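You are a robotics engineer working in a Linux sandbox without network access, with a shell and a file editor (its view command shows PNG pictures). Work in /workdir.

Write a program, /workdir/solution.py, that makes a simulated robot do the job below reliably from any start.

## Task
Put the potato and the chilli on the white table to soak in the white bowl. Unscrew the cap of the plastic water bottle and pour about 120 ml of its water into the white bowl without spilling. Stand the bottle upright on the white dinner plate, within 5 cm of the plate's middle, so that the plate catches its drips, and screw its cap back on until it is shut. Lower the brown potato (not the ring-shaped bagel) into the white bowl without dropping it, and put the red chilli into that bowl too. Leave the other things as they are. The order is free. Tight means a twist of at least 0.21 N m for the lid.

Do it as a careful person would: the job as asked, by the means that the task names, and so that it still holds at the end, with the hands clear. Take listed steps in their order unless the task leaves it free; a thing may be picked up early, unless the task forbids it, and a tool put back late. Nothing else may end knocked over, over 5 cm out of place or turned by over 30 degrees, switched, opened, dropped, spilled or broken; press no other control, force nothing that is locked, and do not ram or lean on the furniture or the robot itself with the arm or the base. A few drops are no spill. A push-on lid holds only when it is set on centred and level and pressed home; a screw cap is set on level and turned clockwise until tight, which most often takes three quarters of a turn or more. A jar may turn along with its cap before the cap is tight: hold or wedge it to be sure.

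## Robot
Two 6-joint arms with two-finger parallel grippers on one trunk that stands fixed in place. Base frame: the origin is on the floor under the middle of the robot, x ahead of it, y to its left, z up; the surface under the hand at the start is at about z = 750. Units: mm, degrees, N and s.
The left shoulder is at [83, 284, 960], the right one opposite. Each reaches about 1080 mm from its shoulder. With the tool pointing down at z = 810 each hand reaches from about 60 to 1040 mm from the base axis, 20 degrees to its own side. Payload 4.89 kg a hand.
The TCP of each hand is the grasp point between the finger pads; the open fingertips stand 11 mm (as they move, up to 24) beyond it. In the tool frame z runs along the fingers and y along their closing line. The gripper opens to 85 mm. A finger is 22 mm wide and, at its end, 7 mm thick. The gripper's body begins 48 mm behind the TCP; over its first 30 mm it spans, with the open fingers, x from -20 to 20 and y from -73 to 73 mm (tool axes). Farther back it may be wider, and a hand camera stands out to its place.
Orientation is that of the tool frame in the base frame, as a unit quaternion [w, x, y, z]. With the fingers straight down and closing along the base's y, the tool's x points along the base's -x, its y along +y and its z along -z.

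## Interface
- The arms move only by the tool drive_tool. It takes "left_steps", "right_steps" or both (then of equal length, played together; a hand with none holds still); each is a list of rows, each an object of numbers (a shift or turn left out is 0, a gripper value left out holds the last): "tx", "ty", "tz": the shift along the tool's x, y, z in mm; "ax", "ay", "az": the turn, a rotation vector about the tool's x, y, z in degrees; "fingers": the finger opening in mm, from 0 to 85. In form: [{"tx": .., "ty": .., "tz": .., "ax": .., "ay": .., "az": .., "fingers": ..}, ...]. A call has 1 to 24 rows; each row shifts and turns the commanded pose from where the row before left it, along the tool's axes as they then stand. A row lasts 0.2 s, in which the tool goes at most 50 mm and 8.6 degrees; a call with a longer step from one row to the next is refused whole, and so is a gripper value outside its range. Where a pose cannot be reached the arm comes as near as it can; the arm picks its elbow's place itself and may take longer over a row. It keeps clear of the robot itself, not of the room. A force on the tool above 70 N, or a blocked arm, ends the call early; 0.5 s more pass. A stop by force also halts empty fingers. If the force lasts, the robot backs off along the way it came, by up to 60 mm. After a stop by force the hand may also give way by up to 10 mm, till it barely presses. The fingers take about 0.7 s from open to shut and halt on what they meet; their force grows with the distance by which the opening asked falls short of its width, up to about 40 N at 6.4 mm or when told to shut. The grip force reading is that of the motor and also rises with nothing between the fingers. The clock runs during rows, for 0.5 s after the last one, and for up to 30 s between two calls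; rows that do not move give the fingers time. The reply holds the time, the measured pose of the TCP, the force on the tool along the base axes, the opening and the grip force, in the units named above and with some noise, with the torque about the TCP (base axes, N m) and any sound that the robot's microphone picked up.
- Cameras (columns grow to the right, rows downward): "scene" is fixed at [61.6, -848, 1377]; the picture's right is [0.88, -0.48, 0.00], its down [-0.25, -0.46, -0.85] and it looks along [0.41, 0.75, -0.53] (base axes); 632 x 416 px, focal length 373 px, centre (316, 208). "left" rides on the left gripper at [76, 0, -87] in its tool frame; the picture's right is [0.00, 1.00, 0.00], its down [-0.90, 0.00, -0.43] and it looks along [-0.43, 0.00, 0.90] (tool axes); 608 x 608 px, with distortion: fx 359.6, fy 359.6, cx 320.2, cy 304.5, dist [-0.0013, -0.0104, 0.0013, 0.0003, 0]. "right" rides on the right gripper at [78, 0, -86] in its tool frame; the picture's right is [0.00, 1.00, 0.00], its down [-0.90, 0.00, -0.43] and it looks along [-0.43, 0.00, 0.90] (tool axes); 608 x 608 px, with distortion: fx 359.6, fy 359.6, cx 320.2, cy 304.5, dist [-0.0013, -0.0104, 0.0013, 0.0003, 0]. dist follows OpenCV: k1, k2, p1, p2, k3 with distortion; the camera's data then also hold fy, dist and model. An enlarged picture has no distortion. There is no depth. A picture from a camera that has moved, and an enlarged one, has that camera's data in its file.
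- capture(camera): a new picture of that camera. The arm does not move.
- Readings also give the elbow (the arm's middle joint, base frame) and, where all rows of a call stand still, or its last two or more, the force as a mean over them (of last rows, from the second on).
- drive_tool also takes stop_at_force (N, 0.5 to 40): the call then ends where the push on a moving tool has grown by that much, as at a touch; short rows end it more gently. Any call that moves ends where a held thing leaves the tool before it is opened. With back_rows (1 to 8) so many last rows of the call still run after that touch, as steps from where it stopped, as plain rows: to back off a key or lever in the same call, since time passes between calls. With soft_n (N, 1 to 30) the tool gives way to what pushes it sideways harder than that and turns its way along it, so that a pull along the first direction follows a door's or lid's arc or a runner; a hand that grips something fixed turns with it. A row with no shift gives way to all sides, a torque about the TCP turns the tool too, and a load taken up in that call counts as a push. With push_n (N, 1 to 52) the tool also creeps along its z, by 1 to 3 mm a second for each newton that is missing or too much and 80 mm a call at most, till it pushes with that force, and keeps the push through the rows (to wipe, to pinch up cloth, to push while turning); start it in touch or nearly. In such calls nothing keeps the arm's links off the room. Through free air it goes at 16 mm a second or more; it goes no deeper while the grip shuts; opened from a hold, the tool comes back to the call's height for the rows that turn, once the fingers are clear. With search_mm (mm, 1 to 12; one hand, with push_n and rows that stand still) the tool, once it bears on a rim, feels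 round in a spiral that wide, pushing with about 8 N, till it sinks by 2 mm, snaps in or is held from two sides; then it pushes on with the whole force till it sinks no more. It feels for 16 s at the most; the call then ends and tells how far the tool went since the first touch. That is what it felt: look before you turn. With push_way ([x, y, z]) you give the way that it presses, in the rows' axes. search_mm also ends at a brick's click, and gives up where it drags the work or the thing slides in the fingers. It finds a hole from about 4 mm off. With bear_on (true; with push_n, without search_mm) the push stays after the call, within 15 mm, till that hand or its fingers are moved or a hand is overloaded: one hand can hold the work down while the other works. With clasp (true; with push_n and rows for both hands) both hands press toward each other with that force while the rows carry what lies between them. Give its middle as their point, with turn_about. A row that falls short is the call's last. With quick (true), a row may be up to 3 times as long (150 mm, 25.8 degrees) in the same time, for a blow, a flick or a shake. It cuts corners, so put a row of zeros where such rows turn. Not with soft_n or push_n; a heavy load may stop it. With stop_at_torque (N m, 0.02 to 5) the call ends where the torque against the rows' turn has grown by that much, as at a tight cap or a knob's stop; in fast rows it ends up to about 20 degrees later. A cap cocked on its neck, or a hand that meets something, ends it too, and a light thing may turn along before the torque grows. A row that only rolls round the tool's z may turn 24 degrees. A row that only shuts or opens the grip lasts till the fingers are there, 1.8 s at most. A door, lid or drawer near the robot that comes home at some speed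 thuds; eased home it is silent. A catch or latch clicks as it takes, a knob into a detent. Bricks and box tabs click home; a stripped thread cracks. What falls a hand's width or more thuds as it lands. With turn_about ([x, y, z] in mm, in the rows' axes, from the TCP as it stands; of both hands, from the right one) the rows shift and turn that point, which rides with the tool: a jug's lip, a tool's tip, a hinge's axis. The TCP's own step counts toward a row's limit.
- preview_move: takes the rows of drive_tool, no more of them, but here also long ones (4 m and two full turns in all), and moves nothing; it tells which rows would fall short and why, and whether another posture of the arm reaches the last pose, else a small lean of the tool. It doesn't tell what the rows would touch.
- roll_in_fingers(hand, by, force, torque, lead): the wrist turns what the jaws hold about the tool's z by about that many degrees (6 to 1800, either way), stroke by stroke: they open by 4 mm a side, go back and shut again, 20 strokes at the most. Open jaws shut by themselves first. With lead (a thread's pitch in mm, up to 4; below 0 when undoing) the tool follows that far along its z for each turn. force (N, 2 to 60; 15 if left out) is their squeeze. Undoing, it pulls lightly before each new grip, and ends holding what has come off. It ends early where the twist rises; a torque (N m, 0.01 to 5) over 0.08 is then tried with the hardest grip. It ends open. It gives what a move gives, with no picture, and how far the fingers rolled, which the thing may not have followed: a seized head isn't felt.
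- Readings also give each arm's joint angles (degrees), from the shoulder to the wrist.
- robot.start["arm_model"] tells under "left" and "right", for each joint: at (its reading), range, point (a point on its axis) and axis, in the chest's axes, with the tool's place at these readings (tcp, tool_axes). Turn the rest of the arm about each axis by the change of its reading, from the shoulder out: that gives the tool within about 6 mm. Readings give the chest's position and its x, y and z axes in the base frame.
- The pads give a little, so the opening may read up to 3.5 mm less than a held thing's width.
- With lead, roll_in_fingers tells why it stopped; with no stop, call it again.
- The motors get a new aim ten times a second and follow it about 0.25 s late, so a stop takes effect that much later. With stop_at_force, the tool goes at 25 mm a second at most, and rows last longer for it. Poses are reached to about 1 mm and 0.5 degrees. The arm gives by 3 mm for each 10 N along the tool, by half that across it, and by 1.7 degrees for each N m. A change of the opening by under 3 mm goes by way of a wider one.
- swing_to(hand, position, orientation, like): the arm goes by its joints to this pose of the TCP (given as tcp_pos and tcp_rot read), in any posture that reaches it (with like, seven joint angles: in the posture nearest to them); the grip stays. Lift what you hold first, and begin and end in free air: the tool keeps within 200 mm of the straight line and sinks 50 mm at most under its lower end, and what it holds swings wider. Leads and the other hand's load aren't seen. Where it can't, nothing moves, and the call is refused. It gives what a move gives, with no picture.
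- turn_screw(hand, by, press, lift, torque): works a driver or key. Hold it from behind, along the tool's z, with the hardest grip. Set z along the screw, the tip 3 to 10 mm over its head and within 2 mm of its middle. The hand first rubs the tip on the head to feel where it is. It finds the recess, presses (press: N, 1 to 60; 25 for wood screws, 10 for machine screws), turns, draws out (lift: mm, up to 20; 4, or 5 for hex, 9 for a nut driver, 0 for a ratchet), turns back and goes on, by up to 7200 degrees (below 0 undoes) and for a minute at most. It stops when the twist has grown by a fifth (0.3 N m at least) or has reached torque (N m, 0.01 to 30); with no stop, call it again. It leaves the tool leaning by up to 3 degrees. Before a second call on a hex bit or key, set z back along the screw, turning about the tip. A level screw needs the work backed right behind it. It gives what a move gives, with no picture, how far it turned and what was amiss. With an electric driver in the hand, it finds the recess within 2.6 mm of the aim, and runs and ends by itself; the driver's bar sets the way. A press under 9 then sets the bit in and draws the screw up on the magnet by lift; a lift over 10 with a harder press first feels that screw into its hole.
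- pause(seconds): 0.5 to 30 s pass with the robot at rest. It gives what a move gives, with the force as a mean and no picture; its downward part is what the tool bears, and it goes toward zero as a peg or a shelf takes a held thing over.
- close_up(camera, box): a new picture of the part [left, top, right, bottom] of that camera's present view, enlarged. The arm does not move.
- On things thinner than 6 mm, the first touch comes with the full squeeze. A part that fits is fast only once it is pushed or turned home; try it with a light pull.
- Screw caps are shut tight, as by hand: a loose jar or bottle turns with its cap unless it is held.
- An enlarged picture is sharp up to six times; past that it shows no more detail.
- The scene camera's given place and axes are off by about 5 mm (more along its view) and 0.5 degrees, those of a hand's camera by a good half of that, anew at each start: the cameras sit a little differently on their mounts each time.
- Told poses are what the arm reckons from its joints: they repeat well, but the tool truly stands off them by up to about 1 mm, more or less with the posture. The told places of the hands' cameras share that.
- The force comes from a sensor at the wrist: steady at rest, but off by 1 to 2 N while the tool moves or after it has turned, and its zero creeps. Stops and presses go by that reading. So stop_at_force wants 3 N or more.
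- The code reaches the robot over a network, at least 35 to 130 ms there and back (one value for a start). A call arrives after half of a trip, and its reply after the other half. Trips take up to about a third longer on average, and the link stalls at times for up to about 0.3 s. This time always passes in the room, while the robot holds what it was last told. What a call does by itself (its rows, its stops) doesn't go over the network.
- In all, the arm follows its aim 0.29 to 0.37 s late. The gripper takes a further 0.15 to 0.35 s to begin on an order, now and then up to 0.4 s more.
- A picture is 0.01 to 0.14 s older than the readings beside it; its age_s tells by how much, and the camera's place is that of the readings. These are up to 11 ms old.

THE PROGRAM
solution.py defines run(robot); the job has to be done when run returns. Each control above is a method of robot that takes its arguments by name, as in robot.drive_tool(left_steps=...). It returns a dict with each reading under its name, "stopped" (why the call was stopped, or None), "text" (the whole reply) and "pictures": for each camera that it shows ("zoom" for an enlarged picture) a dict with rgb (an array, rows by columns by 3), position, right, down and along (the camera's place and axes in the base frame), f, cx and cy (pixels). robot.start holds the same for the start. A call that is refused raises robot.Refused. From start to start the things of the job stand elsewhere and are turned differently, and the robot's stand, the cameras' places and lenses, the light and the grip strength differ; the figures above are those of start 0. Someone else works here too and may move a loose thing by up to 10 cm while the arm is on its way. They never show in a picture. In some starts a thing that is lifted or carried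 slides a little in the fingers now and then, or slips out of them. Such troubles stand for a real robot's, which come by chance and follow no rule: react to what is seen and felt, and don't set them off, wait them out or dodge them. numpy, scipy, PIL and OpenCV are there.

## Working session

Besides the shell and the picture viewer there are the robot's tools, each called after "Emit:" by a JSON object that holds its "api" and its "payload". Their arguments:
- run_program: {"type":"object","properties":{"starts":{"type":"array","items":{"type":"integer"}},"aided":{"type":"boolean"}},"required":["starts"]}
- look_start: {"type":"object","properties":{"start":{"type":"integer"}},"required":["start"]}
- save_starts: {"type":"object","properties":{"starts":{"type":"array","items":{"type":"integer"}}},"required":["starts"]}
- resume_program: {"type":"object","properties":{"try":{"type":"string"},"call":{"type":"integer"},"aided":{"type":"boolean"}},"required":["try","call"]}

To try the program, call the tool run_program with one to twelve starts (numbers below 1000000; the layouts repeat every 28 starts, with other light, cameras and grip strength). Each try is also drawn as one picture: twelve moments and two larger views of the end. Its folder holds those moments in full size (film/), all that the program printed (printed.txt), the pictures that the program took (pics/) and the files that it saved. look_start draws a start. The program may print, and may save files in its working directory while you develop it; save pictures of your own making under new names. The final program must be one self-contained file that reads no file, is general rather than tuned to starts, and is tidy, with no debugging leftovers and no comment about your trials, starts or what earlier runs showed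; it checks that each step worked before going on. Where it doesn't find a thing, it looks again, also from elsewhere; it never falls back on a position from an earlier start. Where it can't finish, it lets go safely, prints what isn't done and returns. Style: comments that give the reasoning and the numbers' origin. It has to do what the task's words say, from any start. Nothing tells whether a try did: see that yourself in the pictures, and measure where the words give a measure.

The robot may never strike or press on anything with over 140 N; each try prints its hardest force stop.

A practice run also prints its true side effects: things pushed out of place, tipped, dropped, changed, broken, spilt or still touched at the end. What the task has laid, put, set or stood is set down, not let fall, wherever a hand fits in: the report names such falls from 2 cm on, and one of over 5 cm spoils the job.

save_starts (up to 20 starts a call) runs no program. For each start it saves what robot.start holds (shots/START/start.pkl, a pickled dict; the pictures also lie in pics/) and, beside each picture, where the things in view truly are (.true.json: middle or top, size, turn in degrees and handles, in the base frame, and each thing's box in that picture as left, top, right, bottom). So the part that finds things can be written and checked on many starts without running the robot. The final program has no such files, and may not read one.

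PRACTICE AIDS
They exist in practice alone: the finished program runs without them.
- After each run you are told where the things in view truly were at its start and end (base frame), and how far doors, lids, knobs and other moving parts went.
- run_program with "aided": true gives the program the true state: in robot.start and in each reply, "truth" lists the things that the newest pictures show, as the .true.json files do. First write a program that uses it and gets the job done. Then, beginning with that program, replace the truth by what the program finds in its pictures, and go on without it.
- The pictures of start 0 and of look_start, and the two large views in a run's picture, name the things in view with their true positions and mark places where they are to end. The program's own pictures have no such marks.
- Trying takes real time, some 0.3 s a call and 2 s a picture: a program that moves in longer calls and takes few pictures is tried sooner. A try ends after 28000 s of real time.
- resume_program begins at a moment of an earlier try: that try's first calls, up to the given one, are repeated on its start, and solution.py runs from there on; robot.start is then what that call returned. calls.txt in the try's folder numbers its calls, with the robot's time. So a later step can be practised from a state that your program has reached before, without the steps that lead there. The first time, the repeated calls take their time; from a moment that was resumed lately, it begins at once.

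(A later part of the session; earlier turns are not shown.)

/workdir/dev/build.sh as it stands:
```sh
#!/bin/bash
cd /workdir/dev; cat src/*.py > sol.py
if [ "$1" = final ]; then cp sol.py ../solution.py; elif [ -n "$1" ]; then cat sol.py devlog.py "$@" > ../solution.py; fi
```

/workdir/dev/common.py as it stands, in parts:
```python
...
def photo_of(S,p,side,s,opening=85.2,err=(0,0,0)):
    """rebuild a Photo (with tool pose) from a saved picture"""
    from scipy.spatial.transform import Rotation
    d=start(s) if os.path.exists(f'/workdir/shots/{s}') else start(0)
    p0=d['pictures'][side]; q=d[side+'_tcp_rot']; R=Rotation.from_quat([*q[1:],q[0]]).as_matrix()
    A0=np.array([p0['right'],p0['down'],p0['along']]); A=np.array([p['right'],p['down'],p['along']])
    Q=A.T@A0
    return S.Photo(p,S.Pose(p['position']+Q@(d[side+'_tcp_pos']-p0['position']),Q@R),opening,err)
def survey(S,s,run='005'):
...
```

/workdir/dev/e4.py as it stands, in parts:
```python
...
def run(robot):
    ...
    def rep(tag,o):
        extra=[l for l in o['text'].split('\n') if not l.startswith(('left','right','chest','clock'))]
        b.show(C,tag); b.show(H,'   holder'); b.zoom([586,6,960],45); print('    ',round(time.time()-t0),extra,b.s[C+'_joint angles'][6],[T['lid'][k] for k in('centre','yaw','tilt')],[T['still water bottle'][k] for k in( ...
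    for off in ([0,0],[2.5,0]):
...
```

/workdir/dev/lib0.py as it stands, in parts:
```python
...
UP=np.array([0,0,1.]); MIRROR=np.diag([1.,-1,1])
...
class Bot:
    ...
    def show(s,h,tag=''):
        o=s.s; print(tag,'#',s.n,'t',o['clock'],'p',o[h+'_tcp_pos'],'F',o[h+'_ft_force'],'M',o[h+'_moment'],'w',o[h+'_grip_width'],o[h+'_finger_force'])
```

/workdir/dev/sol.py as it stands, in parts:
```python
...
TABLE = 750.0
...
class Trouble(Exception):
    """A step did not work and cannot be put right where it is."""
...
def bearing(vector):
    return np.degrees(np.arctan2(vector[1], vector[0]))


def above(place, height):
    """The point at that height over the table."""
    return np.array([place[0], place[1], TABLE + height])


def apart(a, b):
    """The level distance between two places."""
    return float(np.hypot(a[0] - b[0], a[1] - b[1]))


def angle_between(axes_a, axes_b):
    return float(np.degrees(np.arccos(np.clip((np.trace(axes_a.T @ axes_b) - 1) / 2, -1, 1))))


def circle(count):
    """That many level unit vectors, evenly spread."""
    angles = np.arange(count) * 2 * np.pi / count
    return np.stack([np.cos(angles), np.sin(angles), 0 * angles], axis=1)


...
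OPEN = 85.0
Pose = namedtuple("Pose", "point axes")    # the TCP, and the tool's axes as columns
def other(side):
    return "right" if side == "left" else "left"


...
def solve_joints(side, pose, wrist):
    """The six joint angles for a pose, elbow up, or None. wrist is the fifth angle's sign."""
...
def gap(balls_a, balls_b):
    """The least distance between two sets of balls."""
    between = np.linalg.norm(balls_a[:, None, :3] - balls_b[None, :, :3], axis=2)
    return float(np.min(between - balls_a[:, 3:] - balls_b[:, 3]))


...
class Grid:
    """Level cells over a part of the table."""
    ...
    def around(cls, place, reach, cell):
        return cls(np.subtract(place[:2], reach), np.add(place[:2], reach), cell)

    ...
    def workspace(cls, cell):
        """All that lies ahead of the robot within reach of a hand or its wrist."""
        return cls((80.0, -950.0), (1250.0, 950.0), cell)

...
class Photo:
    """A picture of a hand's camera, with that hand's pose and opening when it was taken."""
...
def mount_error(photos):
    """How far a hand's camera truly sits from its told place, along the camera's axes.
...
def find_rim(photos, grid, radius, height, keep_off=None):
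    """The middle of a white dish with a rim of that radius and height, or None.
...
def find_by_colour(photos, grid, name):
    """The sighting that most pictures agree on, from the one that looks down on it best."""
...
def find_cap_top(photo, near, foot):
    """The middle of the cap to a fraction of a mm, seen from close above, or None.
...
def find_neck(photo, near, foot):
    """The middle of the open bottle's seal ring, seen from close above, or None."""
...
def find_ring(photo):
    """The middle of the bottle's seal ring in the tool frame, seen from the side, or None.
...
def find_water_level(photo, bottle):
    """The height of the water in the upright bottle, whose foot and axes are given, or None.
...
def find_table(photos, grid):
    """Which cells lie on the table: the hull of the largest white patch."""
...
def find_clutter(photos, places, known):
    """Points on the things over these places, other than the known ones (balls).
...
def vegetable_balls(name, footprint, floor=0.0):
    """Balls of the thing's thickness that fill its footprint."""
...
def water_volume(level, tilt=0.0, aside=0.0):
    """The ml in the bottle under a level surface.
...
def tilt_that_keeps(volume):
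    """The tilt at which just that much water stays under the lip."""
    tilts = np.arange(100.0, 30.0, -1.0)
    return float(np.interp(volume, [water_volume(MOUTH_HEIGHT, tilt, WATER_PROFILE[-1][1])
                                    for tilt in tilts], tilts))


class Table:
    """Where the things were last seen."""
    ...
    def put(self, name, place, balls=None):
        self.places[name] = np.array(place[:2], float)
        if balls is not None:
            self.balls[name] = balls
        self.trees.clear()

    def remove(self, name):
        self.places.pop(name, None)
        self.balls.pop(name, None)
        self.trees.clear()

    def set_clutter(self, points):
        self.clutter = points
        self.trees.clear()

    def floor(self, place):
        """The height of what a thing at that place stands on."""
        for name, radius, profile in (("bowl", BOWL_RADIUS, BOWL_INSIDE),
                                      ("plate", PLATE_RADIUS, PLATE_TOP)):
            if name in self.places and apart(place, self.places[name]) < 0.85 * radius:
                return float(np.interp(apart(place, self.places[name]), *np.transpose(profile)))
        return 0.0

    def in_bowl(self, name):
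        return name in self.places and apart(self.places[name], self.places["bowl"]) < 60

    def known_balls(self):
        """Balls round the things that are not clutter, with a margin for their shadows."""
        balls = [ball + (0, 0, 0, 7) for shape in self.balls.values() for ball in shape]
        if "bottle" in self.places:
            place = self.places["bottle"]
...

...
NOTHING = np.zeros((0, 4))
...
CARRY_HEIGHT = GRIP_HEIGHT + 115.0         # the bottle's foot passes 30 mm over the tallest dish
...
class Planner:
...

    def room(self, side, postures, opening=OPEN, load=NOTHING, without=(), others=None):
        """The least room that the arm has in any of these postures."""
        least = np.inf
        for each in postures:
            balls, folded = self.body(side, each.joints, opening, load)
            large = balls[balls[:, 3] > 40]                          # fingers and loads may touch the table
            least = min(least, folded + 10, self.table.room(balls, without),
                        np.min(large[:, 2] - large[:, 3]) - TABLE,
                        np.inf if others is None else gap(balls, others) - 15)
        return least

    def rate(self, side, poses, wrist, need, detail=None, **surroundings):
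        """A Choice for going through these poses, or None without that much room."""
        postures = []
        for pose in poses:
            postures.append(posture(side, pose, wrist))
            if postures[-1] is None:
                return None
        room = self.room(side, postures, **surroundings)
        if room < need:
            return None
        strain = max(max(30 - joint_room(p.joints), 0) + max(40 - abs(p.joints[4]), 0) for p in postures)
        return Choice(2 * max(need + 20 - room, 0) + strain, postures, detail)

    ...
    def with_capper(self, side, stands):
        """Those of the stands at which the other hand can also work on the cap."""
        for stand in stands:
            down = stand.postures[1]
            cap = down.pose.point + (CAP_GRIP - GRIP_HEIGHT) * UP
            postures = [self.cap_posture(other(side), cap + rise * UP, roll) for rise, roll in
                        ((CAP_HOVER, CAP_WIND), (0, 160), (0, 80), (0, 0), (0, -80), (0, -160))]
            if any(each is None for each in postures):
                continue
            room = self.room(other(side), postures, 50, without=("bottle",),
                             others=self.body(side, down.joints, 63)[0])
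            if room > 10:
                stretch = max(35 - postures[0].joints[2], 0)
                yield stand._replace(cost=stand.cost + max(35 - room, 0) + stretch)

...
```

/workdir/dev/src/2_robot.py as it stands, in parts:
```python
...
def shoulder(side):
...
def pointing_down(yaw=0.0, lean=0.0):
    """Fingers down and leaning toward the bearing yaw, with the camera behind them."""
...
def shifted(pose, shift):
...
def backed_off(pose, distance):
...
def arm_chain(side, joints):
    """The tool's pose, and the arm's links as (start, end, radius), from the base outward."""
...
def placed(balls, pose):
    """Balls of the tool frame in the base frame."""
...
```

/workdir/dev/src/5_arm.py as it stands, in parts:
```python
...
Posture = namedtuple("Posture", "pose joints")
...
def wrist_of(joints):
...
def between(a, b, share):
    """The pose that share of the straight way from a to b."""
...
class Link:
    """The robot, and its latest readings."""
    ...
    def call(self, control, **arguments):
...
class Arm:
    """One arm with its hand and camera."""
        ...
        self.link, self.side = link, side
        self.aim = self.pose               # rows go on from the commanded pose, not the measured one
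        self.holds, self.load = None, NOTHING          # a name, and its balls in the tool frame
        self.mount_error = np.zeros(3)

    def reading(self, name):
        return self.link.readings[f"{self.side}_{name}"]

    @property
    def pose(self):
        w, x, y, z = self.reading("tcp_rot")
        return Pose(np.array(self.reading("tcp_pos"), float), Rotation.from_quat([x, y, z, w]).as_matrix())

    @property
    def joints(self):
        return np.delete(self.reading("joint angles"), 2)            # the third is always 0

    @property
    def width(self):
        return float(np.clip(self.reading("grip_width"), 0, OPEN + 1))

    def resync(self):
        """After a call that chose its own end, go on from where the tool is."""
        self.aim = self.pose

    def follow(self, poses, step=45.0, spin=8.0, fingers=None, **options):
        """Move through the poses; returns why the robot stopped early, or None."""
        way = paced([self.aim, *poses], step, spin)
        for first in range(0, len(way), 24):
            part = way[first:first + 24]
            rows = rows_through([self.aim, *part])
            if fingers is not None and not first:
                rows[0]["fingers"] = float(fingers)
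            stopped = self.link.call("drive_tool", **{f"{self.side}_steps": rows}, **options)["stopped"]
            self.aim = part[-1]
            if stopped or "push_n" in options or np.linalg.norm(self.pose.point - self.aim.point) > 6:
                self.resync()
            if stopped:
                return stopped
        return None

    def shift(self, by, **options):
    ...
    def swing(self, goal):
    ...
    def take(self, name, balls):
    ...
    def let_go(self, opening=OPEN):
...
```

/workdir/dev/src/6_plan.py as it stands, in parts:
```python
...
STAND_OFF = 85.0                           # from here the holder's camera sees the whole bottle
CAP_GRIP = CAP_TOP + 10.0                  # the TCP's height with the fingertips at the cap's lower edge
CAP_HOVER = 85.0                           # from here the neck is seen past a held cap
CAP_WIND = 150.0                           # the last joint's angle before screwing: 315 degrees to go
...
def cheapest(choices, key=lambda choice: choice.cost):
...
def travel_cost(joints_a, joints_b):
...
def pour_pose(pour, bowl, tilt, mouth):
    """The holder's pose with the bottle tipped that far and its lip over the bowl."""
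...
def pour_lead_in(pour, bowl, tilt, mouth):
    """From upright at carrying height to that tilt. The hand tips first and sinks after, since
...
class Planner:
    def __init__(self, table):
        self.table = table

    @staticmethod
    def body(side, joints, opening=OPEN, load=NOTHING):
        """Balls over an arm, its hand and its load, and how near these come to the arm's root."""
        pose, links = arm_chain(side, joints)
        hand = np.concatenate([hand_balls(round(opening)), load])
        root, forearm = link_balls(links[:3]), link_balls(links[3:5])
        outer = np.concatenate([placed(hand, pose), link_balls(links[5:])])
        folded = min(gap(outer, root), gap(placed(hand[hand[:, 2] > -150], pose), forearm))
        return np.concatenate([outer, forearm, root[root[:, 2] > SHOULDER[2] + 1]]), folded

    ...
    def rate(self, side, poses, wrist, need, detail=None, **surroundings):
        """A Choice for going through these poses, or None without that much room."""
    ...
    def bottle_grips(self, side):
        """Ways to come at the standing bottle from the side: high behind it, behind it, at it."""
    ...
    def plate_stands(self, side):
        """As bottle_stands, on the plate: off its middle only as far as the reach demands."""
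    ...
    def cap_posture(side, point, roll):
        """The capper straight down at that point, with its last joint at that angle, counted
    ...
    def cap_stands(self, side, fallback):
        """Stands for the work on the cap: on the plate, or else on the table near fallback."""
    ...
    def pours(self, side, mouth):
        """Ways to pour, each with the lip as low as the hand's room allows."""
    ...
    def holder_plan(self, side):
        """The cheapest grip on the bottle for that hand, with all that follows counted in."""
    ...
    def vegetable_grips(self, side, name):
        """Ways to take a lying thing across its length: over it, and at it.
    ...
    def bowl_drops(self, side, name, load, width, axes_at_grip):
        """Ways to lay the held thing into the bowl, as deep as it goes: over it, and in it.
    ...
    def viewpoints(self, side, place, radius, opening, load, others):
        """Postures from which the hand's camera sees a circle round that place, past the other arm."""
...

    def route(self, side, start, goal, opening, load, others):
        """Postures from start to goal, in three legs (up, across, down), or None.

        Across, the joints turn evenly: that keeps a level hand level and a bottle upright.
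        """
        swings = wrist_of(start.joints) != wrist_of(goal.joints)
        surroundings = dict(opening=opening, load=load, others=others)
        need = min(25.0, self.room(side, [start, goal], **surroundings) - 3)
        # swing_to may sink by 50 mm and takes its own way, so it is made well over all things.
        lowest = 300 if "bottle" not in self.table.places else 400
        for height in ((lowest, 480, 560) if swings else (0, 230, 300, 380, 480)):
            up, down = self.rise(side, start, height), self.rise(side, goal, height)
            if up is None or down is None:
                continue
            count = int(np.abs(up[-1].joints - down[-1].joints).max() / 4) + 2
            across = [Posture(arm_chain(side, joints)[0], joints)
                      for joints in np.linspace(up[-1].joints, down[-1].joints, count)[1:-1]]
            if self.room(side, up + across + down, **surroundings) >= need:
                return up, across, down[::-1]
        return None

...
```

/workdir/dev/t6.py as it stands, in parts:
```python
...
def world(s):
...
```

View /workdir/view/s.png

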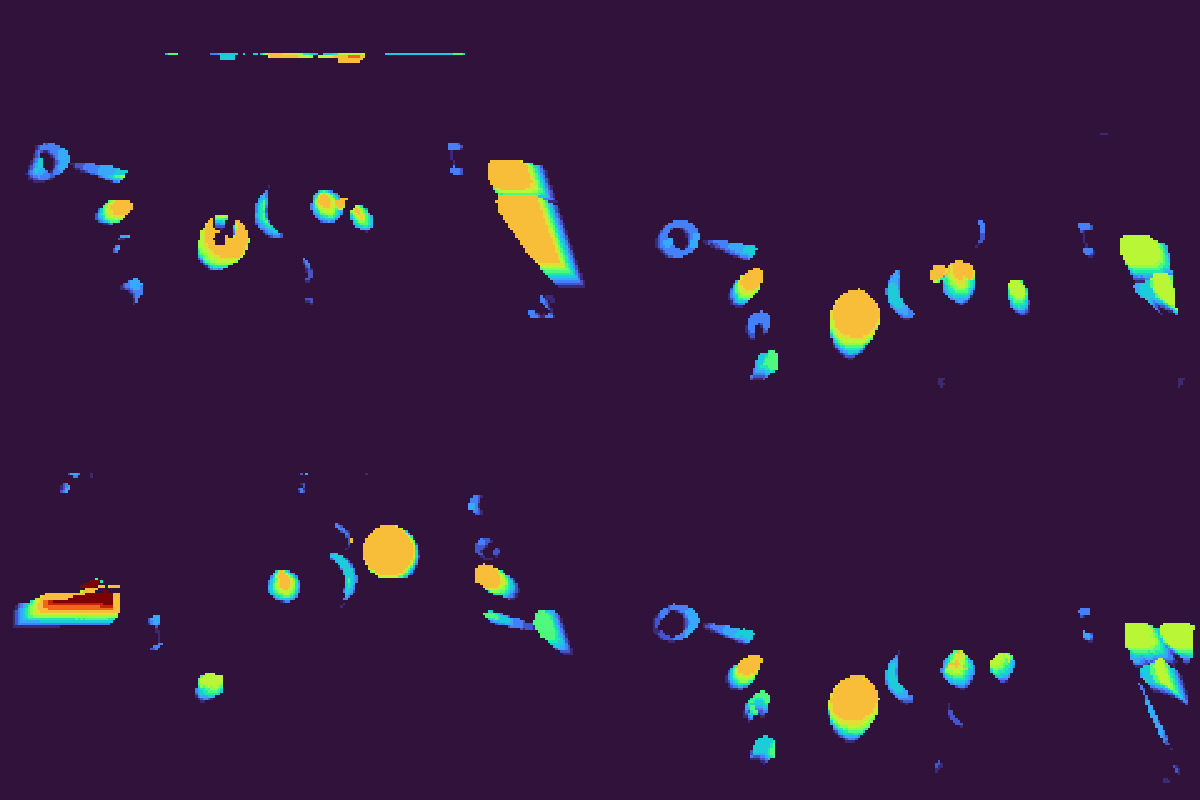

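```bash
cd /workdir/dev; python - <<'E'
p='src/6_plan.py'; s=open(p).read()
a=s.index("    def route(self"); b=s.index("    @staticmethod\n    def rise")
s=s[:a]+'''    def parks(self, side, opening, load, others):
        """Postures in which a hand waits, out of the other arm's way."""
        for x, y, height in itertools.product((300, 450, 600), (-330, -480, -630), (400, 520)):
            point = MIRROR[side] @ above((x, y), height)
            choice = self.rate(side, [Pose(point, pointing_down(bearing(point - shoulder(side))))], 1, 40,
                               opening=opening, load=load, others=others)
            if choice:
                yield choice

    def route(self, side, start, goal, **surroundings):
        """Postures from start to goal, in three legs (up, across, down), or None.

        Across, the joints turn evenly: that keeps a level hand level and a bottle upright.
        """
        swings = wrist_of(start.joints) != wrist_of(goal.joints)
        # swing_to may sink by 50 mm and takes its own way, so it is made well over all things.
        lowest = 300 if "bottle" not in self.table.places else 400
        best, best_room = None, 8.0
        for height in ((lowest, 480, 560) if swings else (0, 230, 300, 380, 480, 560)):
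            up, down = self.rise(side, start, height), self.rise(side, goal, height)
            if up is None or down is None or any(
                    self.room(side, leg, **surroundings) < min(15, self.room(side, leg[:1], **surroundings) - 5)
                    for leg in (up, down)):
                continue
            count = int(np.abs(up[-1].joints - down[-1].joints).max() / 4) + 2
            across = [Posture(arm_chain(side, joints)[0], joints)
                      for joints in np.linspace(up[-1].joints, down[-1].joints, count)[1:-1]]
            room = self.room(side, across, **surroundings)
            if room > best_room:
                best, best_room = (up, across, down[::-1]), room
            if room > (50 if swings else 25):
                break
        return best

'''+s[b:]
open(p,'w').write(s)
E
cat > src/7_work.py <<'E'
# ---------------------------------------------------------------------------------------------
# Two arms at one table: getting somewhere, and finding things
# ---------------------------------------------------------------------------------------------
# Places (x, y to the hand's own side, height) and leans from which the hands survey the table.
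# The first round covers all that is within reach; the others look from elsewhere.
SURVEY = (((400, 250, 570, 0), (720, 250, 550, 8)),
          ((300, 480, 540, -5), (650, 520, 520, 15), (800, 80, 470, 20)),
          ((550, 60, 450, 5), (330, 130, 450, -10), (520, 380, 430, 5)))


class Workplace:
    def __init__(self, robot):
        self.link = Link(robot)
        self.arms = [Arm(self.link, side) for side in SIDES]
        self.table = Table()
        self.plan = Planner(self.table)

    def partner(self, arm):
        return self.arms[1 - self.arms.index(arm)]

    def body(self, arm, postures=None):
        """Balls over the arm as it stands, or over all that it sweeps in these postures."""
        return np.concatenate([self.plan.body(arm.side, each.joints, arm.width, arm.load)[0]
                               for each in postures or [arm.posture]])

    def route(self, arm, goal, others):
        return self.plan.route(arm.side, arm.posture, goal, opening=arm.width, load=arm.load, others=others)

    def travel(self, arm, route):
        up, across, down = ([each.pose for each in leg] for leg in route)
        # At 150 mm/s the water stays well below the neck.
        pace = dict(step=30.0, spin=6.0) if arm.holds == "bottle" else {}
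        if wrist_of(route[0][0].joints) == wrist_of(route[2][0].joints):
            stopped = arm.follow(up + across + down, **pace)
        else:
            stopped = arm.follow(up, **pace) or arm.swing(route[2][0]) or arm.follow(down, **pace)
        if stopped or np.linalg.norm(arm.pose.point - down[-1].point) > 8:
            raise Trouble(f"the {arm.side} arm did not get through: {stopped or 'it fell short'}")

    def go(self, arm, goal, then=()):
        """Bring the arm to a posture. The other one first makes way for that and what follows."""
        partner = self.partner(arm)
        route = None
        if gap(self.body(arm, [goal, *then]), self.body(partner)) > 40 or partner.holds == "bottle":
            route = self.route(arm, goal, self.body(partner))
        if route is None and partner.holds != "bottle":
            route = self.route(arm, goal, None)
            if route:
                self.park(partner, self.body(arm, [*itertools.chain(*route), *then]))
        if route is None:                                            # go round by a waiting place
            self.park(arm, self.body(partner), toward=goal)
            route = self.route(arm, goal, self.body(partner))
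        if route is None:
            raise Trouble(f"there is no free way for the {arm.side} arm")
        self.travel(arm, route)

    def go_to_any(self, arm, choices):
        """Go to the cheapest of these postures to which there is a way; tells if there was one."""
        others = self.body(self.partner(arm))
        for choice in sorted(choices, key=arm.effort):
            route = self.route(arm, choice.postures[0], others)
            if route:
                self.travel(arm, route)
                return True
        return False

    def park(self, arm, others, toward=None):
        surroundings = dict(opening=arm.width, load=arm.load, others=others)
        parks = [park for park in self.plan.parks(arm.side, **surroundings)
                 if toward is None or self.plan.route(arm.side, park.postures[0], toward, **surroundings)]
        if not self.go_to_any(arm, parks):
            raise Trouble(f"the {arm.side} arm cannot get out of the way")

    def photo(self, arm, picture=None):
        picture = picture or self.link.call("capture", camera=arm.side)["pictures"][arm.side]
        in_the_way = list(self.body(self.partner(arm)))
        if arm.holds != "bottle":
            in_the_way += list(placed(arm.load, arm.pose))
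        return Photo(picture, arm.pose, arm.width, arm.mount_error, in_the_way)

    def locate(self, name, photos, grid):
        """Note where the pictures show a thing; tells whether they do."""
        places = self.table.places
        if name == "plate":
            found = find_rim(photos, grid, PLATE_RADIUS, PLATE_HEIGHT)
        elif name == "bowl":                                         # the plate's well is as wide as the bowl
            found = find_rim(photos, grid, BOWL_RADIUS, BOWL_HEIGHT,
                             (places["plate"], 120) if "plate" in places else None)
        else:
            found = find_by_colour(photos, grid, "cap" if name == "bottle" else name)
        if found:
            self.table.put(name, found.place, None if name not in SIZES else
                           vegetable_balls(name, found.footprint, self.table.floor(found.place)))
        return found is not None

    def survey_round(self, spots):
        photos = {}
        for (x, y, height, lean), arm in itertools.product(spots, self.arms):
            goal = posture(arm.side, Pose(MIRROR[arm.side] @ above((x, -y), height), pointing_down(0, lean)), 1)
            blocked = self.partner(arm).holds == "bottle" and gap(
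                self.body(arm, [goal]), self.body(self.partner(arm))) < 40
            if arm.holds != "bottle" and not blocked:
                self.go(arm, goal)
                photos.setdefault(arm, []).append(self.photo(arm))
        return photos

    def first_survey(self):
        """Find the cameras' true places, the things of the job and the clutter."""
        start = {arm: self.photo(arm, self.link.robot.start["pictures"][arm.side]) for arm in self.arms}
        photos = []
        for arm, taken in self.survey_round(SURVEY[0]).items():
            taken.append(start[arm])
            arm.mount_error = mount_error(taken)
            for photo in taken:
                photo.origin = photo.origin + arm.mount_error @ photo.axes
            photos += taken
        missing = [name for name in ("plate", "bowl", "bottle", "potato", "chilli")
                   if not self.locate(name, photos, Grid.workspace(2.0))]
        grid = Grid.workspace(8.0)
        self.table.cells = grid.places[find_table(photos, grid)]
        self.table.set_clutter(find_clutter(photos, self.table.cells, self.table.known_balls()))
        self.search(missing, SURVEY[1:])

    def search(self, names, rounds=SURVEY):
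        """Look over the whole table until these things are found; tells whether they were."""
        for spots in rounds:
            if names:
                photos = list(itertools.chain(*self.survey_round(spots).values()))
                names = [name for name in names
                         if not (photos and self.locate(name, photos, Grid.workspace(2.0)))]
        return not names

    def place_of(self, name):
        if name not in self.table.places and not self.search([name]):
            raise Trouble(f"the {name} was not found")
        return self.table.places[name]

    def watch(self, arm, place, radius, past=None, not_from=()):
        """Bring the arm to where it sees a place, clear of the other one in these postures."""
        views = self.plan.viewpoints(arm.side, place, radius, arm.width, arm.load,
                                     self.body(self.partner(arm), past))
        return self.go_to_any(arm, [view for view in views if all(
            np.linalg.norm(view.postures[0].pose.point - point) > 100 for point in not_from)])

    def look_again(self, arm, name, past=None):
        """Take a fresh look at a thing; returns how far it lies from where it was thought to be."""
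        before, tried = self.place_of(name), []
        radius = PLATE_RADIUS if name == "plate" else BOWL_RADIUS
        while len(tried) < 3 and self.watch(arm, before, radius, past, tried):
            if self.locate(name, [self.photo(arm)], Grid.around(before, radius + 150, 1.5)):
                return apart(before, self.table.places[name])
            tried.append(arm.pose.point)
        if not self.search([name]):
            raise Trouble(f"the {name} is no longer to be seen")
        return np.inf                                                # the arms have moved: plan anew


E
cat > src/8_water.py <<'E'
# ---------------------------------------------------------------------------------------------
# The water
# ---------------------------------------------------------------------------------------------
HELD_CAP = np.array([(*(9 * way[:2]), 16, 9) for way in circle(8)])                 # tool frame
RING_IN_HAND = np.array([RING_HEIGHT - GRIP_HEIGHT, 0.0, 0.0])
THREAD_PITCH = 3.0
TIGHT = 0.38                               # N m: well over the 0.21 asked, and less than the holder resists
POUR_TOLERANCE = 8.0
WEIR = 0.8                                 # degrees: water stands about 1.5 mm over the lip before it runs


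class WaterJob:
    def __init__(self, work):
        self.work, self.table, self.plan = work, work.table, work.plan
        self.holder = self.capper = None
        self.ring = RING_IN_HAND           # where the holder's camera last saw the seal ring
        self.foot = None                   # the height at which the held bottle stands, if it does
        self.origin = None                 # where it was taken from
        self.neck_bias = np.zeros(2)
        self.poured = 0.0

    def do(self):
        self.choose_hands()
        self.take_bottle()
        self.stand_bottle(for_cap=True)
        self.unscrew()
        self.pour()
        self.stand_bottle(for_cap=True)
        self.screw_on()
        if apart(self.holder.pose.point, self.table.places["plate"]) > 35:
            self.stand_bottle(for_cap=False)
        self.release_bottle()

    def choose_hands(self):
        for name in ("plate", "bowl", "bottle"):
            self.work.place_of(name)
        plans = {arm: self.plan.holder_plan(arm.side) for arm in self.work.arms}
        self.holder = cheapest([arm for arm in plans if plans[arm]], key=lambda arm: plans[arm].cost)
        if self.holder is None:
            raise Trouble("no hand reaches the bottle, the bowl and the plate")
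        self.capper = self.work.partner(self.holder)
        self.grip = plans[self.holder]

    def see_standing_bottle(self):
        """Note where the holder's camera sees the bottle; returns how far that is from the plan."""
        ring, pose = find_ring(self.work.photo(self.holder)), self.holder.pose
        if ring is None:
            return None
        self.table.put("bottle", pose.point + pose.axes @ ring)
        return apart(self.table.places["bottle"], self.grip.postures[3].pose.point)

    def take_bottle(self):
        holder = self.holder
        for _ in range(6):
            self.work.go(holder, self.grip.postures[1], then=self.grip.postures)
            off = self.see_standing_bottle()
            # The open fingers pass the bottle with 10 mm to spare, so look once more just before.
            for short in (45.0, 0.0):
                if off is not None and off < 15:
                    at = Pose(np.append(self.table.places["bottle"], holder.aim.point[2]), holder.aim.axes)
                    holder.follow([backed_off(at, 45), backed_off(at, short)], step=14)
                    off = self.see_standing_bottle()
            if off is not None and apart(self.table.places["bottle"], holder.pose.point) < 7:
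                self.origin = self.table.places["bottle"]
                self.close_on_bottle(self.table.floor(self.origin))
                return
            holder.follow([self.grip.postures[1].pose], step=20)
            if off is None:
                self.work.look_again(self.capper, "bottle")
            self.grip = cheapest(self.plan.bottle_grips(holder.side), key=holder.effort)
            if self.grip is None:
                self.choose_hands()
                holder = self.holder
        raise Trouble("the bottle could not be taken")

    def close_on_bottle(self, foot):
        if not 55 < self.holder.grip(0) < 70:
            self.holder.let_go()
            raise Trouble("the fingers did not shut on the bottle")
        self.holder.take("bottle", HELD_BOTTLE)
        self.table.remove("bottle")
        self.foot = foot

    def see_held_bottle(self):
        """Note how the bottle sits in the hand, in case it has slid; returns the picture."""
        photo = self.work.photo(self.holder)
        ring = find_ring(photo)
        if ring is not None and np.linalg.norm(ring - RING_IN_HAND) < 30:
            self.ring = ring
        return photo

    def lift_bottle(self):
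        if self.foot is not None:
            self.foot = None
            if self.holder.shift(25 * UP, step=8) or self.holder.shift(60 * UP, step=25):
                raise Trouble("the bottle could not be lifted")

    def stand_bottle(self, for_cap):
        """Stand the bottle on the plate, or where both hands reach if the cap is to be worked."""
        holder = self.holder
        for _ in range(4):
            stands = (self.plan.cap_stands(holder.side, self.origin) if for_cap
                      else self.plan.plate_stands(holder.side))
            stand = cheapest(stands, key=holder.effort)
            if stand is None:
                raise Trouble("there is no place within reach to stand the bottle")
            over, down = stand.postures[:2]
            self.work.make_room(holder, [over, down])
            self.lift_bottle()
            self.work.go(holder, over, then=[down])
            plate, spot = self.table.places["plate"], down.pose
            if self.table.floor(spot.point) > 0:
                if self.work.look_again(self.capper, "plate", past=[over, down]) > 12:
                    continue
            self.set_bottle_down(spot)
            return
        raise Trouble("the plate does not stay in one place")

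    def set_bottle_down(self, spot):
        """Lower the bottle until it stands, and take it anew, so that it is upright in the hand."""
        holder = self.holder
        self.see_held_bottle()
        sunk = max(RING_IN_HAND[0] - self.ring[0], 0)
        holder.follow([shifted(spot, (6 + sunk) * UP)], step=20)
        if not holder.follow([shifted(spot, -8 * UP)], step=1.2, stop_at_force=4):
            raise Trouble("the bottle did not come to stand")
        holder.grip(76)
        holder.follow([spot], step=5)
        self.see_held_bottle()
        if abs(self.ring[2]) > 2:
            holder.shift(self.ring[2] * spot.axes[:, 2], step=5)
        self.close_on_bottle(self.table.floor(spot.point))
        self.see_held_bottle()

    def release_bottle(self):
        holder = self.holder
        self.table.put("bottle", holder.pose.point)
        holder.let_go()
        self.foot = None
        holder.follow([backed_off(holder.aim, STAND_OFF)], step=20)

    def bring_capper(self, roll):
        """Bring the capper over the standing bottle; returns the point at which it grips the cap."""
        pose = self.holder.pose
        point = above(pose.point + pose.axes @ self.ring, self.foot + CAP_GRIP)
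        hover = self.plan.cap_posture(self.capper.side, point + CAP_HOVER * UP, roll)
        if hover is None:
            raise Trouble("the second hand does not reach the cap")
        self.work.go(self.capper, hover)
        return point

    def unscrew(self):
        capper = self.capper
        point = self.bring_capper(0)
        for rise in (30, 0):
            middle = find_cap_top(self.work.photo(capper), point, self.foot)
            if middle is not None and apart(middle, point) < 10:
                point = np.append(middle, point[2])
            capper.follow([Pose(point + rise * UP, capper.aim.axes)], step=15, fingers=50)
        for _ in range(3):
            reply = capper.roll(by=-720, force=40, torque=1.5, lead=-THREAD_PITCH)
            if "come off" in (reply["stopped"] or ""):
                break
        else:
            raise Trouble(f"the cap did not come off: {reply['stopped']}")
        capper.take("cap", HELD_CAP)
        capper.shift(15 * UP, step=4)
        capper.shift(25 * UP, step=15)
        self.bring_capper(CAP_WIND)
        if not 26 < capper.width < 36:
            raise Trouble("the cap is not in the fingers")
        # The neck is known to be under the cap's former place: what the camera says beyond that
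        # is its own error, and is taken off when the cap comes back.
        neck = find_neck(self.work.photo(capper), point, self.foot)
        if neck is not None and apart(neck, point) < 4:
            self.neck_bias = neck - point[:2]

    def water_left(self):
        """The ml in the bottle, which is upright in the hand."""
        for _ in range(3):
            photo, pose = self.see_held_bottle(), self.holder.pose
            foot = pose.point + pose.axes[:, 0] * (self.ring[0] - RING_HEIGHT)
            level = find_water_level(photo, Pose(foot, pose.axes[:, [1, 2, 0]]))
            if level is not None:
                return water_volume(level)
            self.work.link.call("pause", seconds=1)                  # let the surface settle
        raise Trouble("the water's level is not to be seen")

    def pour(self):
        full = self.water_left()
        extra = 0.0
        for _ in range(4):
            pour = self.get_ready_to_pour()
            tilt = tilt_that_keeps(full - POUR_ML) + WEIR + extra
            self.tip(pour, tilt_that_keeps(full - self.poured) - 4, tilt)
            self.poured = full - self.water_left()
            if self.poured > POUR_ML - POUR_TOLERANCE:
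                return
            if self.poured > 20:
                extra += tilt_that_keeps(full - POUR_ML) - tilt_that_keeps(full - self.poured)
        raise Trouble(f"only {self.poured:.0f} ml were poured")

    @property
    def mouth(self):
        return self.ring + (MOUTH_HEIGHT - RING_HEIGHT, 0, 0)

    def get_ready_to_pour(self):
        """Bring the upright bottle beside the bowl, and the capper to where it watches the bowl."""
        for _ in range(4):
            choice = cheapest(self.plan.pours(self.holder.side, self.mouth), key=self.holder.effort)
            if choice is None:
                raise Trouble("there is no room to pour")
            self.work.make_room(self.holder, choice.postures)
            self.lift_bottle()
            self.work.go(self.holder, choice.postures[0], then=choice.postures)
            if self.work.look_again(self.capper, "bowl", past=choice.postures) < 8:
                return choice.detail
        raise Trouble("the bowl does not stay in one place")

    def tip(self, pour, dry_tilt, tilt):
        """Tip briskly while no water runs yet, then slowly about the lip, and come back."""
        holder, bowl = self.holder, self.table.places["bowl"]
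        self.see_held_bottle()
        lead_in = pour_lead_in(pour, bowl, dry_tilt - 6, self.mouth)
        stopped = holder.follow(lead_in, step=25, spin=5)
        self.see_held_bottle()
        self.work.locate("bowl", [self.work.photo(self.capper)], Grid.around(bowl, 220, 2.0))
        if not stopped and apart(bowl, self.table.places["bowl"]) < 10:
            stopped = (holder.follow([pour_pose(pour, bowl, dry_tilt, self.mouth)], step=5, spin=1.5)
                       or holder.follow([pour_pose(pour, bowl, tilt, self.mouth)], spin=0.5))
            if not stopped:
                self.work.link.call("pause", seconds=3)              # the stream dies away
        holder.follow(lead_in[::-1], step=25, spin=5)

    def screw_on(self):
        capper = self.capper
        for _ in range(4):
            point = self.bring_capper(CAP_WIND)
            neck = find_neck(self.work.photo(capper), point, self.foot)
            if neck is not None and apart(neck, point) < 8:
                point = np.append(neck - self.neck_bias, point[2])
            if self.seat_cap(Pose(point, capper.aim.axes)) and self.start_thread():
                break
            capper.shift(30 * UP, step=8)
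        else:
            raise Trouble("the cap did not take the thread")
        for _ in range(3):
            reply = capper.roll(by=540, force=30, torque=TIGHT, lead=THREAD_PITCH)
            if "torque" in (reply["stopped"] or ""):
                break
        else:
            raise Trouble(f"the cap did not get tight: {reply['stopped']}")
        capper.let_go()
        capper.shift(CAP_HOVER * UP, step=25)

    def seat_cap(self, shut):
        """Lower the cap onto the neck. On the thread's start it is 3 to 6 mm above its shut
        place; on the neck's rim it is 9 mm above it, and has to be felt into place."""
        capper = self.capper
        capper.follow([shifted(shut, 40 * UP), shifted(shut, 15 * UP)], step=15)
        if not capper.follow([shifted(shut, -3 * UP)], step=1, stop_at_force=4):
            return False
        if capper.pose.point[2] > shut.point[2] + 6.5:
            capper.drive([{}, {}], push_n=6, search_mm=5)
        return capper.pose.point[2] < shut.point[2] + 6.5

    def start_thread(self):
        """Give the seated cap most of a turn without letting go; tells whether it then holds."""
        capper = self.capper
        capper.drive([{"az": 10}] * 22, push_n=6, stop_at_torque=0.8)
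        seated = capper.aim
        if not capper.shift(8 * UP, step=1, stop_at_force=5):
            return False
        capper.follow([seated], step=2)
        return True


E
cat > src/9_veg.py <<'E'
# ---------------------------------------------------------------------------------------------
# The potato and the chilli
# ---------------------------------------------------------------------------------------------
class VegetableJob:
    def __init__(self, work, name):
        self.work, self.table, self.plan, self.name = work, work.table, work.plan, name

    def do(self):
        for _ in range(6):
            self.work.place_of("bowl")
            self.work.place_of(self.name)
            if self.table.in_bowl(self.name):
                return
            arm, grip = self.choose_grip(self.work.arms)
            if self.pick(arm, grip):
                self.lay(arm)
        raise Trouble(f"the {self.name} could not be brought into the bowl")

    def load_at(self, pose):
        """The lying thing's balls in the frame of a tool at that pose."""
        balls = self.table.balls[self.name]
        return np.column_stack([(balls[:, :3] - pose.point) @ pose.axes, balls[:, 3]])

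    def choose_grip(self, arms):
        """The cheapest grip with which the thing can also be laid into the bowl."""
        options = [(arm, grip) for arm in arms for grip in self.plan.vegetable_grips(arm.side, self.name)]
        for arm, grip in sorted(options, key=lambda option: option[0].effort(option[1])):
            at = grip.postures[-1].pose
            if any(self.plan.bowl_drops(arm.side, self.name, self.load_at(at), SIZES[self.name][1], at.axes)):
                return arm, grip
        raise Trouble(f"no hand reaches the {self.name} and the bowl")

    def pick(self, arm, grip):
        """Look from close by, and take the thing if it is still there; tells whether it is held."""
        before = self.table.places[self.name]
        self.work.go(arm, grip.postures[0], then=grip.postures)
        if not self.work.locate(self.name, [self.work.photo(arm)], Grid.around(before, 190, 1.0)):
            self.work.look_again(arm, self.name)
            return False
        grip = cheapest(self.plan.vegetable_grips(arm.side, self.name), key=arm.effort)
        if (grip is None or apart(before, self.table.places[self.name]) > 25
                or angle_between(grip.postures[0].pose.axes, arm.aim.axes) > 40):
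            return False
        hover, near, at = (each.pose for each in grip.postures)
        arm.follow([between(hover, near, 0.3), near], step=25, fingers=grip.detail)
        arm.follow([at], step=5, stop_at_force=6)
        load, width = self.load_at(arm.pose), SIZES[self.name][1]
        if abs(arm.grip(0) - width) < 0.2 * width + 8:
            arm.take(self.name, load)
            if not (arm.shift(20 * UP, step=8) or arm.follow([hover], step=25)):
                self.table.remove(self.name)
                return True
        arm.let_go(grip.detail)
        arm.follow([hover], step=25)
        return False

    def lay(self, arm):
        """Lower the thing until it touches in the bowl, let go, and see whether it lies there."""
        axes_at_grip = arm.aim.axes
        for _ in range(4):
            drop = cheapest(self.plan.bowl_drops(arm.side, self.name, arm.load, arm.width, axes_at_grip),
                            key=arm.effort)
            if drop is None:
                raise Trouble("the bowl is out of reach")
            self.work.go(arm, drop.postures[0], then=drop.postures)
            before = self.table.places["bowl"]
            if self.work.look_again(self.work.partner(arm), "bowl", past=drop.postures) < 10:
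                break
        else:
            raise Trouble("the bowl does not stay in one place")
        over, down = (shifted(each.pose, np.append(self.table.places["bowl"] - before, 0))
                      for each in drop.postures)
        arm.follow([over, shifted(down, 30 * UP)], step=20)
        arm.follow([shifted(down, -3 * UP)], step=2, stop_at_force=3)
        lying = placed(arm.load, arm.pose)
        arm.let_go(arm.width + 10)
        arm.shift(40 * UP, step=10)
        arm.follow([over], step=25)
        arm.grip(OPEN)
        self.work.photo(arm)
        self.table.put(self.name, lying[:, :2].mean(0), lying)


def run(robot):
    work = Workplace(robot)
    work.first_survey()
    WaterJob(work).do()
    for name in ("chilli", "potato"):
        VegetableJob(work, name).do()
E
python - <<'E'
p='src/5_arm.py'; s=open(p).read()
s=s.replace('''    def resync(self):
        """After a call that chose its own end, go on from where the tool is."""
        self.aim = self.pose
''','''    @property
    def posture(self):
        return Posture(self.aim, self.joints)

    def effort(self, choice):
        """A choice's cost with that of getting to it."""
        return choice.cost + travel_cost(self.joints, choice.postures[0].joints)

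    def drive(self, rows, **options):
        """Play rows whose end the robot decides, and go on from where the tool then is."""
        reply = self.link.call("drive_tool", **{f"{self.side}_steps": rows}, **options)
        self.aim = self.pose
        return reply["stopped"]

    def roll(self, **arguments):
        reply = self.link.call("roll_in_fingers", hand=self.side, **arguments)
        self.aim = self.pose
        return reply
''')
s=s.replace('''            stopped = self.link.call("drive_tool", **{f"{self.side}_steps": rows}, **options)["stopped"]
            self.aim = part[-1]
            if stopped or "push_n" in options or np.linalg.norm(self.pose.point - self.aim.point) > 6:
                self.resync()
            if stopped:
                return stopped
''','''            stopped = self.drive(rows, **options)
            if stopped:
                return stopped
            if np.linalg.norm(self.pose.point - part[-1].point) < 6:
                self.aim = part[-1]
''')
open(p,'w').write(s)
E
grep -n "stop\|commanded" ../runs/006_start14/printed.txt | cut -c1-420 | head -12
```

```text
1:# 3 drive_tool stopped: stopped in row 18 (left hand): the force on the tool changed by as much as was asked; the commanded pose now lies on the row's line, as far along as the tool got 
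5:     14 ["stopped in row 18 (left hand): the force on the tool changed by as much as was asked; the commanded pose now lies on the row's line, as far along as the tool got"] 146.4 [[586.0, 6.0, 963.0], -133.0, 0] [[586.0, 6.0, 857.0], -92.0, 0]
12:# 9 drive_tool stopped: stopped in row 8 (left hand): the torque grew by the amount asked; the commanded pose is now the measured one 
15:     41 ['stopped in row 8 (left hand): the torque grew by the amount asked; the commanded pose is now the measured one'] -122.6 [[586.0, 6.0, 960.0], -42.0, 0] [[585.0, 6.0, 857.0], -92.0, 0]
16:# 11 roll_in_fingers stopped: the twist at the wrist rose to the torque asked for 
19:     72 ['fingers rolled: 1.0', 'strokes: 2', 'stopped: the twist at the wrist rose to the torque asked for'] -130.6 [[585.0, 6.0, 960.0], -51.0, 0] [[585.0, 6.0, 857.0], -100.0, 0]
20:# 13 roll_in_fingers stopped: the twist at the wrist rose to the torque asked for 
23:     122 ['fingers rolled: 1.0', 'strokes: 2', 'stopped: the twist at the wrist rose to the torque asked for'] -77.0 [[585.0, 6.0, 960.0], -51.0, 0] [[585.0, 6.0, 857.0], -100.0, 0]
24:# 16 roll_in_fingers stopped: it has come off its thread and is still held 
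27:     188 ['fingers rolled: -410.0', 'strokes: 3', 'stopped: it has come off its thread and is still held'] 153.2 [[586.0, 6.0, 969.0], -2.0, 1] [[585.0, 6.0, 857.0], -100.0, 0]
28:# 20 drive_tool stopped: stopped in row 12 (left hand): the force on the tool changed by as much as was asked; the commanded pose now lies on the row's line, as far along as the tool got 
32:     206 ["stopped in row 12 (left hand): the force on the tool changed by as much as was asked; the commanded pose now lies on the row's line, as far along as the tool got"] 153.1 [[589.0, 6.0, 969.0], -2.0, 1] [[585.0, 6.0, 857.0], -100.0, 0]
```

```bash
cd /workdir/dev; python - <<'E'
p='src/6_plan.py'; s=open(p).read()
a=s.index("    def room(self, side, postures"); b=s.index("    def rate(self")
s=s[:a]+'''    def rooms(self, side, postures, opening=OPEN, load=NOTHING, without=(), others=None):
        """The least room in these postures: to the arm itself, to the table and to the other arm."""
        least = np.full(3, np.inf)
        for each in postures:
            balls, folded = self.body(side, each.joints, opening, load)
            large = balls[balls[:, 3] > 40]                          # fingers and loads may touch the table
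            least = np.minimum(least, (
                folded + 10, min(self.table.room(balls, without), np.min(large[:, 2] - large[:, 3]) - TABLE),
                np.inf if others is None else gap(balls, others) - 15))
        return least

    def room(self, side, postures, **surroundings):
        return self.rooms(side, postures, **surroundings).min()

'''+s[b:]
s=s.replace('room = self.room(other(side), postures, 50, without','room = self.room(other(side), postures, opening=50, without')
s=s.replace('''        lowest = 300 if "bottle" not in self.table.places else 400
        best, best_room = None, 8.0
        for height in ((lowest, 480, 560) if swings else (0, 230, 300, 380, 480, 560)):
            up, down = self.rise(side, start, height), self.rise(side, goal, height)
            if up is None or down is None or any(
                    self.room(side, leg, **surroundings) < min(15, self.room(side, leg[:1], **surroundings) - 5)
                    for leg in (up, down)):
                continue
''','''        heights = ((400 if "bottle" in self.table.places else 300, 480, 560) if swings
                   else (CARRY_HEIGHT, 300, 380, 480, 560))

        def free(leg):                     # an end may be close to things, but the leg must lead away
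            return leg and all(self.rooms(side, leg, **surroundings)
                               >= np.minimum(15, self.rooms(side, leg[:1], **surroundings) - 5))

        best, best_room = None, 8.0
        for height in heights:
            up, down = self.rise(side, start, height), self.rise(side, goal, height)
            if not (free(up) and free(down)):
                continue
''')
open(p,'w').write(s)
p='src/8_water.py'; s=open(p).read()
a=s.index("    def lift_bottle"); b=s.index("    def stand_bottle")
s=s[:a]+s[b:]
s=s.replace('''            self.work.make_room(holder, [over, down])
            self.lift_bottle()
''','''            self.foot = None
''').replace('''            self.work.make_room(self.holder, choice.postures)
            self.lift_bottle()
''','''            self.foot = None
''')
open(p,'w').write(s)
E
cat > mock.py <<'E'
"""kinematic stand-in for the robot: tests planning logic on all layouts"""
from common import *
import sol as S,time,sys,traceback
from t6 import world
from scipy.spatial.transform import Rotation
class Fake:
    class Refused(Exception): pass
    def __init__(s,n):
        s.start=start(n); s.t=0; s.P={}; s.J={}; s.W={'left':85,'right':85}; s.next={}; s.swings=0; s.mingap=1e9; s.T=world(n); s.warn=[]
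        for h in S.SIDES:
            q=s.start[h+'_tcp_rot']; s.P[h]=S.Pose(np.array(s.start[h+'_tcp_pos']),Rotation.from_quat([*q[1:],q[0]]).as_matrix()); s.J[h]=S.solve_joints(h,s.P[h],1)
    def rep(s,stopped=None):
        o={'stopped':stopped,'text':'','clock':s.t}
        for h in S.SIDES:
            q=Rotation.from_matrix(s.P[h].axes).as_quat(); o[h+'_tcp_pos']=s.P[h].point; o[h+'_tcp_rot']=[q[3],*q[:3]]; o[h+'_joint angles']=np.insert(s.J[h],2,0); o[h+'_grip_width']=s.W[h]; o[h+'_ft_force']=[0,0,0]
        return o
    def drive_tool(s,left_steps=None,right_steps=None,**k):
        h='left' if left_steps else 'right'; rows=left_steps or right_steps; assert len(rows)<=24
        for i,r in enumerate(rows):
            d=np.array([r.get(a,0) for a in('tx','ty','tz')]); v=np.array([r.get(a,0) for a in('ax','ay','az')],float); p=s.P[h]
            assert np.linalg.norm(d)<=50 and np.linalg.norm(v)<=(8.6 if d.any() or v[:2].any() else 24),(d,v)
            s.P[h]=S.Pose(p.point+p.axes@d,p.axes@Rotation.from_rotvec(v,degrees=True).as_matrix())
            j=S.solve_joints(h,s.P[h],S.wrist_of(s.J[h])); assert j is not None,('unreachable',h,s.J[h])
            assert abs(j-s.J[h]).max()<35,('jump',j,s.J[h]); s.J[h]=j; s.t+=.2
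            s.mingap=min(s.mingap,S.gap(*[S.Planner.body(x,s.J[x],s.W[x])[0] for x in S.SIDES]))
            if 'fingers' in r: s.W[h]=r['fingers'] if r['fingers']>s.width else s.width
            if 'stop_at_force' in k and i>=len(rows)*0.7 and sys._getframe(4).f_code.co_name not in('pick','grasp') and sys._getframe(3).f_code.co_name not in('pick','grasp'): return s.rep('force')
        s.t+=.5; return s.rep()
    def swing_to(s,hand,position,orientation,like):
        q=orientation; s.P[hand]=S.Pose(np.array(position),Rotation.from_quat([*q[1:],q[0]]).as_matrix()); s.J[hand]=np.delete(like,2); s.t+=4; s.swings+=1
        if s.W[hand]<70 and s.width==63: s.warn.append('swing with load')
        return s.rep()
    def pause(s,seconds): s.t+=seconds; return s.rep()
    def roll_in_fingers(s,hand,by,**k):
        s.W[hand]=31 if by<0 else 47; s.t+=20; return s.rep('it has come off its thread and is still held' if by<0 else 'the twist at the wrist rose to the torque asked for')
def go(n):
    R=Fake(n); T=R.T; R.width=63; w=S.Workplace(R); st={'lv':[124.2,85]}
    class Ph: pass
    def photo(arm,picture=None): p=Ph(); p.arm=arm; return p
    def locate(name,photos,grid):
        if name in S.SIZES and w.table.in_bowl(name): return True
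        w.table.put(name,T.places[name],T.balls.get(name)); return True
    w.photo=photo; w.locate=locate
    S.find_ring=lambda p: S.RING_IN_HAND if p.arm.holds else (S.above(T.places['bottle'],201)-p.arm.pose.point)@p.arm.pose.axes
    S.find_cap_top=S.find_neck=lambda p,near,foot: near[:2]
    S.find_water_level=lambda p,b: st['lv'][0]
    tip=S.WaterJob.tip
    class WJ(S.WaterJob):
        def tip(s,*a): r=tip(s,*a); st['lv']=[85]; return r
    w.survey_round(S.SURVEY[0]); w.table.cells=T.cells; w.table.set_clutter(T.clutter)
    for k in T.places: locate(k,0,0) if k not in S.SIZES else w.table.put(k,T.places[k],T.balls[k])
    t0=time.time(); o=f'{n:2d}'
    try:
        j=WJ(w); j.do(); o+=f' {j.holder.side} t={R.t:.0f} cpu {time.time()-t0:.0f}'; T.places['bottle']=w.table.places['bottle']
        for name,wd in (('chilli',15),('potato',60)):
            R.width=wd; S.VegetableJob(w,name).do(); o+=f' | t={R.t:.0f} cpu {time.time()-t0:.0f}'
    except Exception as e: o+=' FAIL '+repr(e)+' '+'>'.join(f.name for f in traceback.extract_tb(e.__traceback__))
    print(o,'swings',R.swings,f'gap {R.mingap:.0f}',set(R.warn) or '',flush=True)
for n in eval(sys.argv[1]): go(n)
E
./build.sh; export OMP_NUM_THREADS=1; (timeout 560 python mock.py "range(0,28,2)" > /tmp/a0.txt 2>&1 &  timeout 560 python mock.py "range(1,28,2)" > /tmp/a1.txt 2>&1; wait); cat /tmp/a0.txt /tmp/a1.txt | sort -n | cut -c1-250
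```

```text
 0 right t=158 cpu 14 | t=191 cpu 19 | t=220 cpu 22 swings 2 gap 35 {'swing with load'}
 1 left t=143 cpu 18 | t=177 cpu 23 | t=211 cpu 27 swings 0 gap 30 
 2 left t=147 cpu 11 FAIL Trouble('the left arm cannot get out of the way') go>do>pick>go>park swings 1 gap 48 
 3 left t=150 cpu 12 | t=178 cpu 15 | t=201 cpu 17 swings 0 gap 29 
 4 left t=146 cpu 12 FAIL Trouble('the left arm cannot get out of the way') go>do>pick>go>park swings 1 gap 48 
 5 left t=150 cpu 15 | t=180 cpu 19 | t=204 cpu 21 swings 0 gap 30 
 6 left t=158 cpu 13 | t=193 cpu 19 | t=218 cpu 21 swings 2 gap 47 
 7 left t=152 cpu 10 FAIL Trouble('the left arm cannot get out of the way') go>do>lay>go>park swings 1 gap 48 
 8 right t=154 cpu 14 | t=187 cpu 22 | t=214 cpu 25 swings 0 gap 30 
 9 left t=167 cpu 14 FAIL Trouble('the left arm cannot get out of the way') go>do>pick>go>park swings 1 gap 35 
10 left t=152 cpu 12 FAIL Trouble('the left arm cannot get out of the way') go>do>pick>go>park swings 1 gap 47 
11 left t=147 cpu 11 | t=182 cpu 16 | t=207 cpu 18 swings 2 gap 48 
12 right t=169 cpu 10 | t=201 cpu 14 | t=225 cpu 16 swings 2 gap 34 
13 right t=160 cpu 14 | t=193 cpu 20 | t=220 cpu 22 swings 2 gap 37 
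14 left t=149 cpu 12 | t=183 cpu 19 | t=208 cpu 20 swings 2 gap 45 
15 left t=150 cpu 17 FAIL Trouble('the left arm cannot get out of the way') go>do>pick>go>park swings 1 gap 48 
16 left t=150 cpu 12 FAIL Trouble('the left arm cannot get out of the way') go>do>lay>go>park swings 1 gap 48 
17 left t=157 cpu 13 FAIL Trouble('the left arm cannot get out of the way') go>do>pick>go>park swings 1 gap 48 
18 left t=151 cpu 13 FAIL Trouble('the left arm cannot get out of the way') go>do>lay>go>park swings 1 gap 48 
19 left t=149 cpu 11 FAIL Trouble('the left arm cannot get out of the way') go>do>pick>go>park swings 1 gap 48 
20 left t=151 cpu 14 FAIL Trouble('the left arm cannot get out of the way') go>do>pick>go>park swings 1 gap 48 
21 right t=158 cpu 12 | t=188 cpu 16 | t=211 cpu 18 swings 2 gap 33 
22 right t=158 cpu 12 | t=189 cpu 22 | t=214 cpu 24 swings 2 gap 35 
23 left t=152 cpu 13 FAIL Trouble('the left arm cannot get out of the way') go>do>lay>go>park swings 1 gap 48 
24 left t=149 cpu 11 FAIL Trouble('the left arm cannot get out of the way') go>do>pick>go>park swings 1 gap 48 
25 left t=153 cpu 11 FAIL Trouble('the left arm cannot get out of the way') go>do>lay>go>park swings 1 gap 47 
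26 left t=149 cpu 12 FAIL Trouble('the left arm cannot get out of the way') go>do>pick>go>park swings 1 gap 48 
27 left t=150 cpu 14 FAIL Trouble('the left arm cannot get out of the way') go>do>pick>go>park swings 1 gap 45 
```

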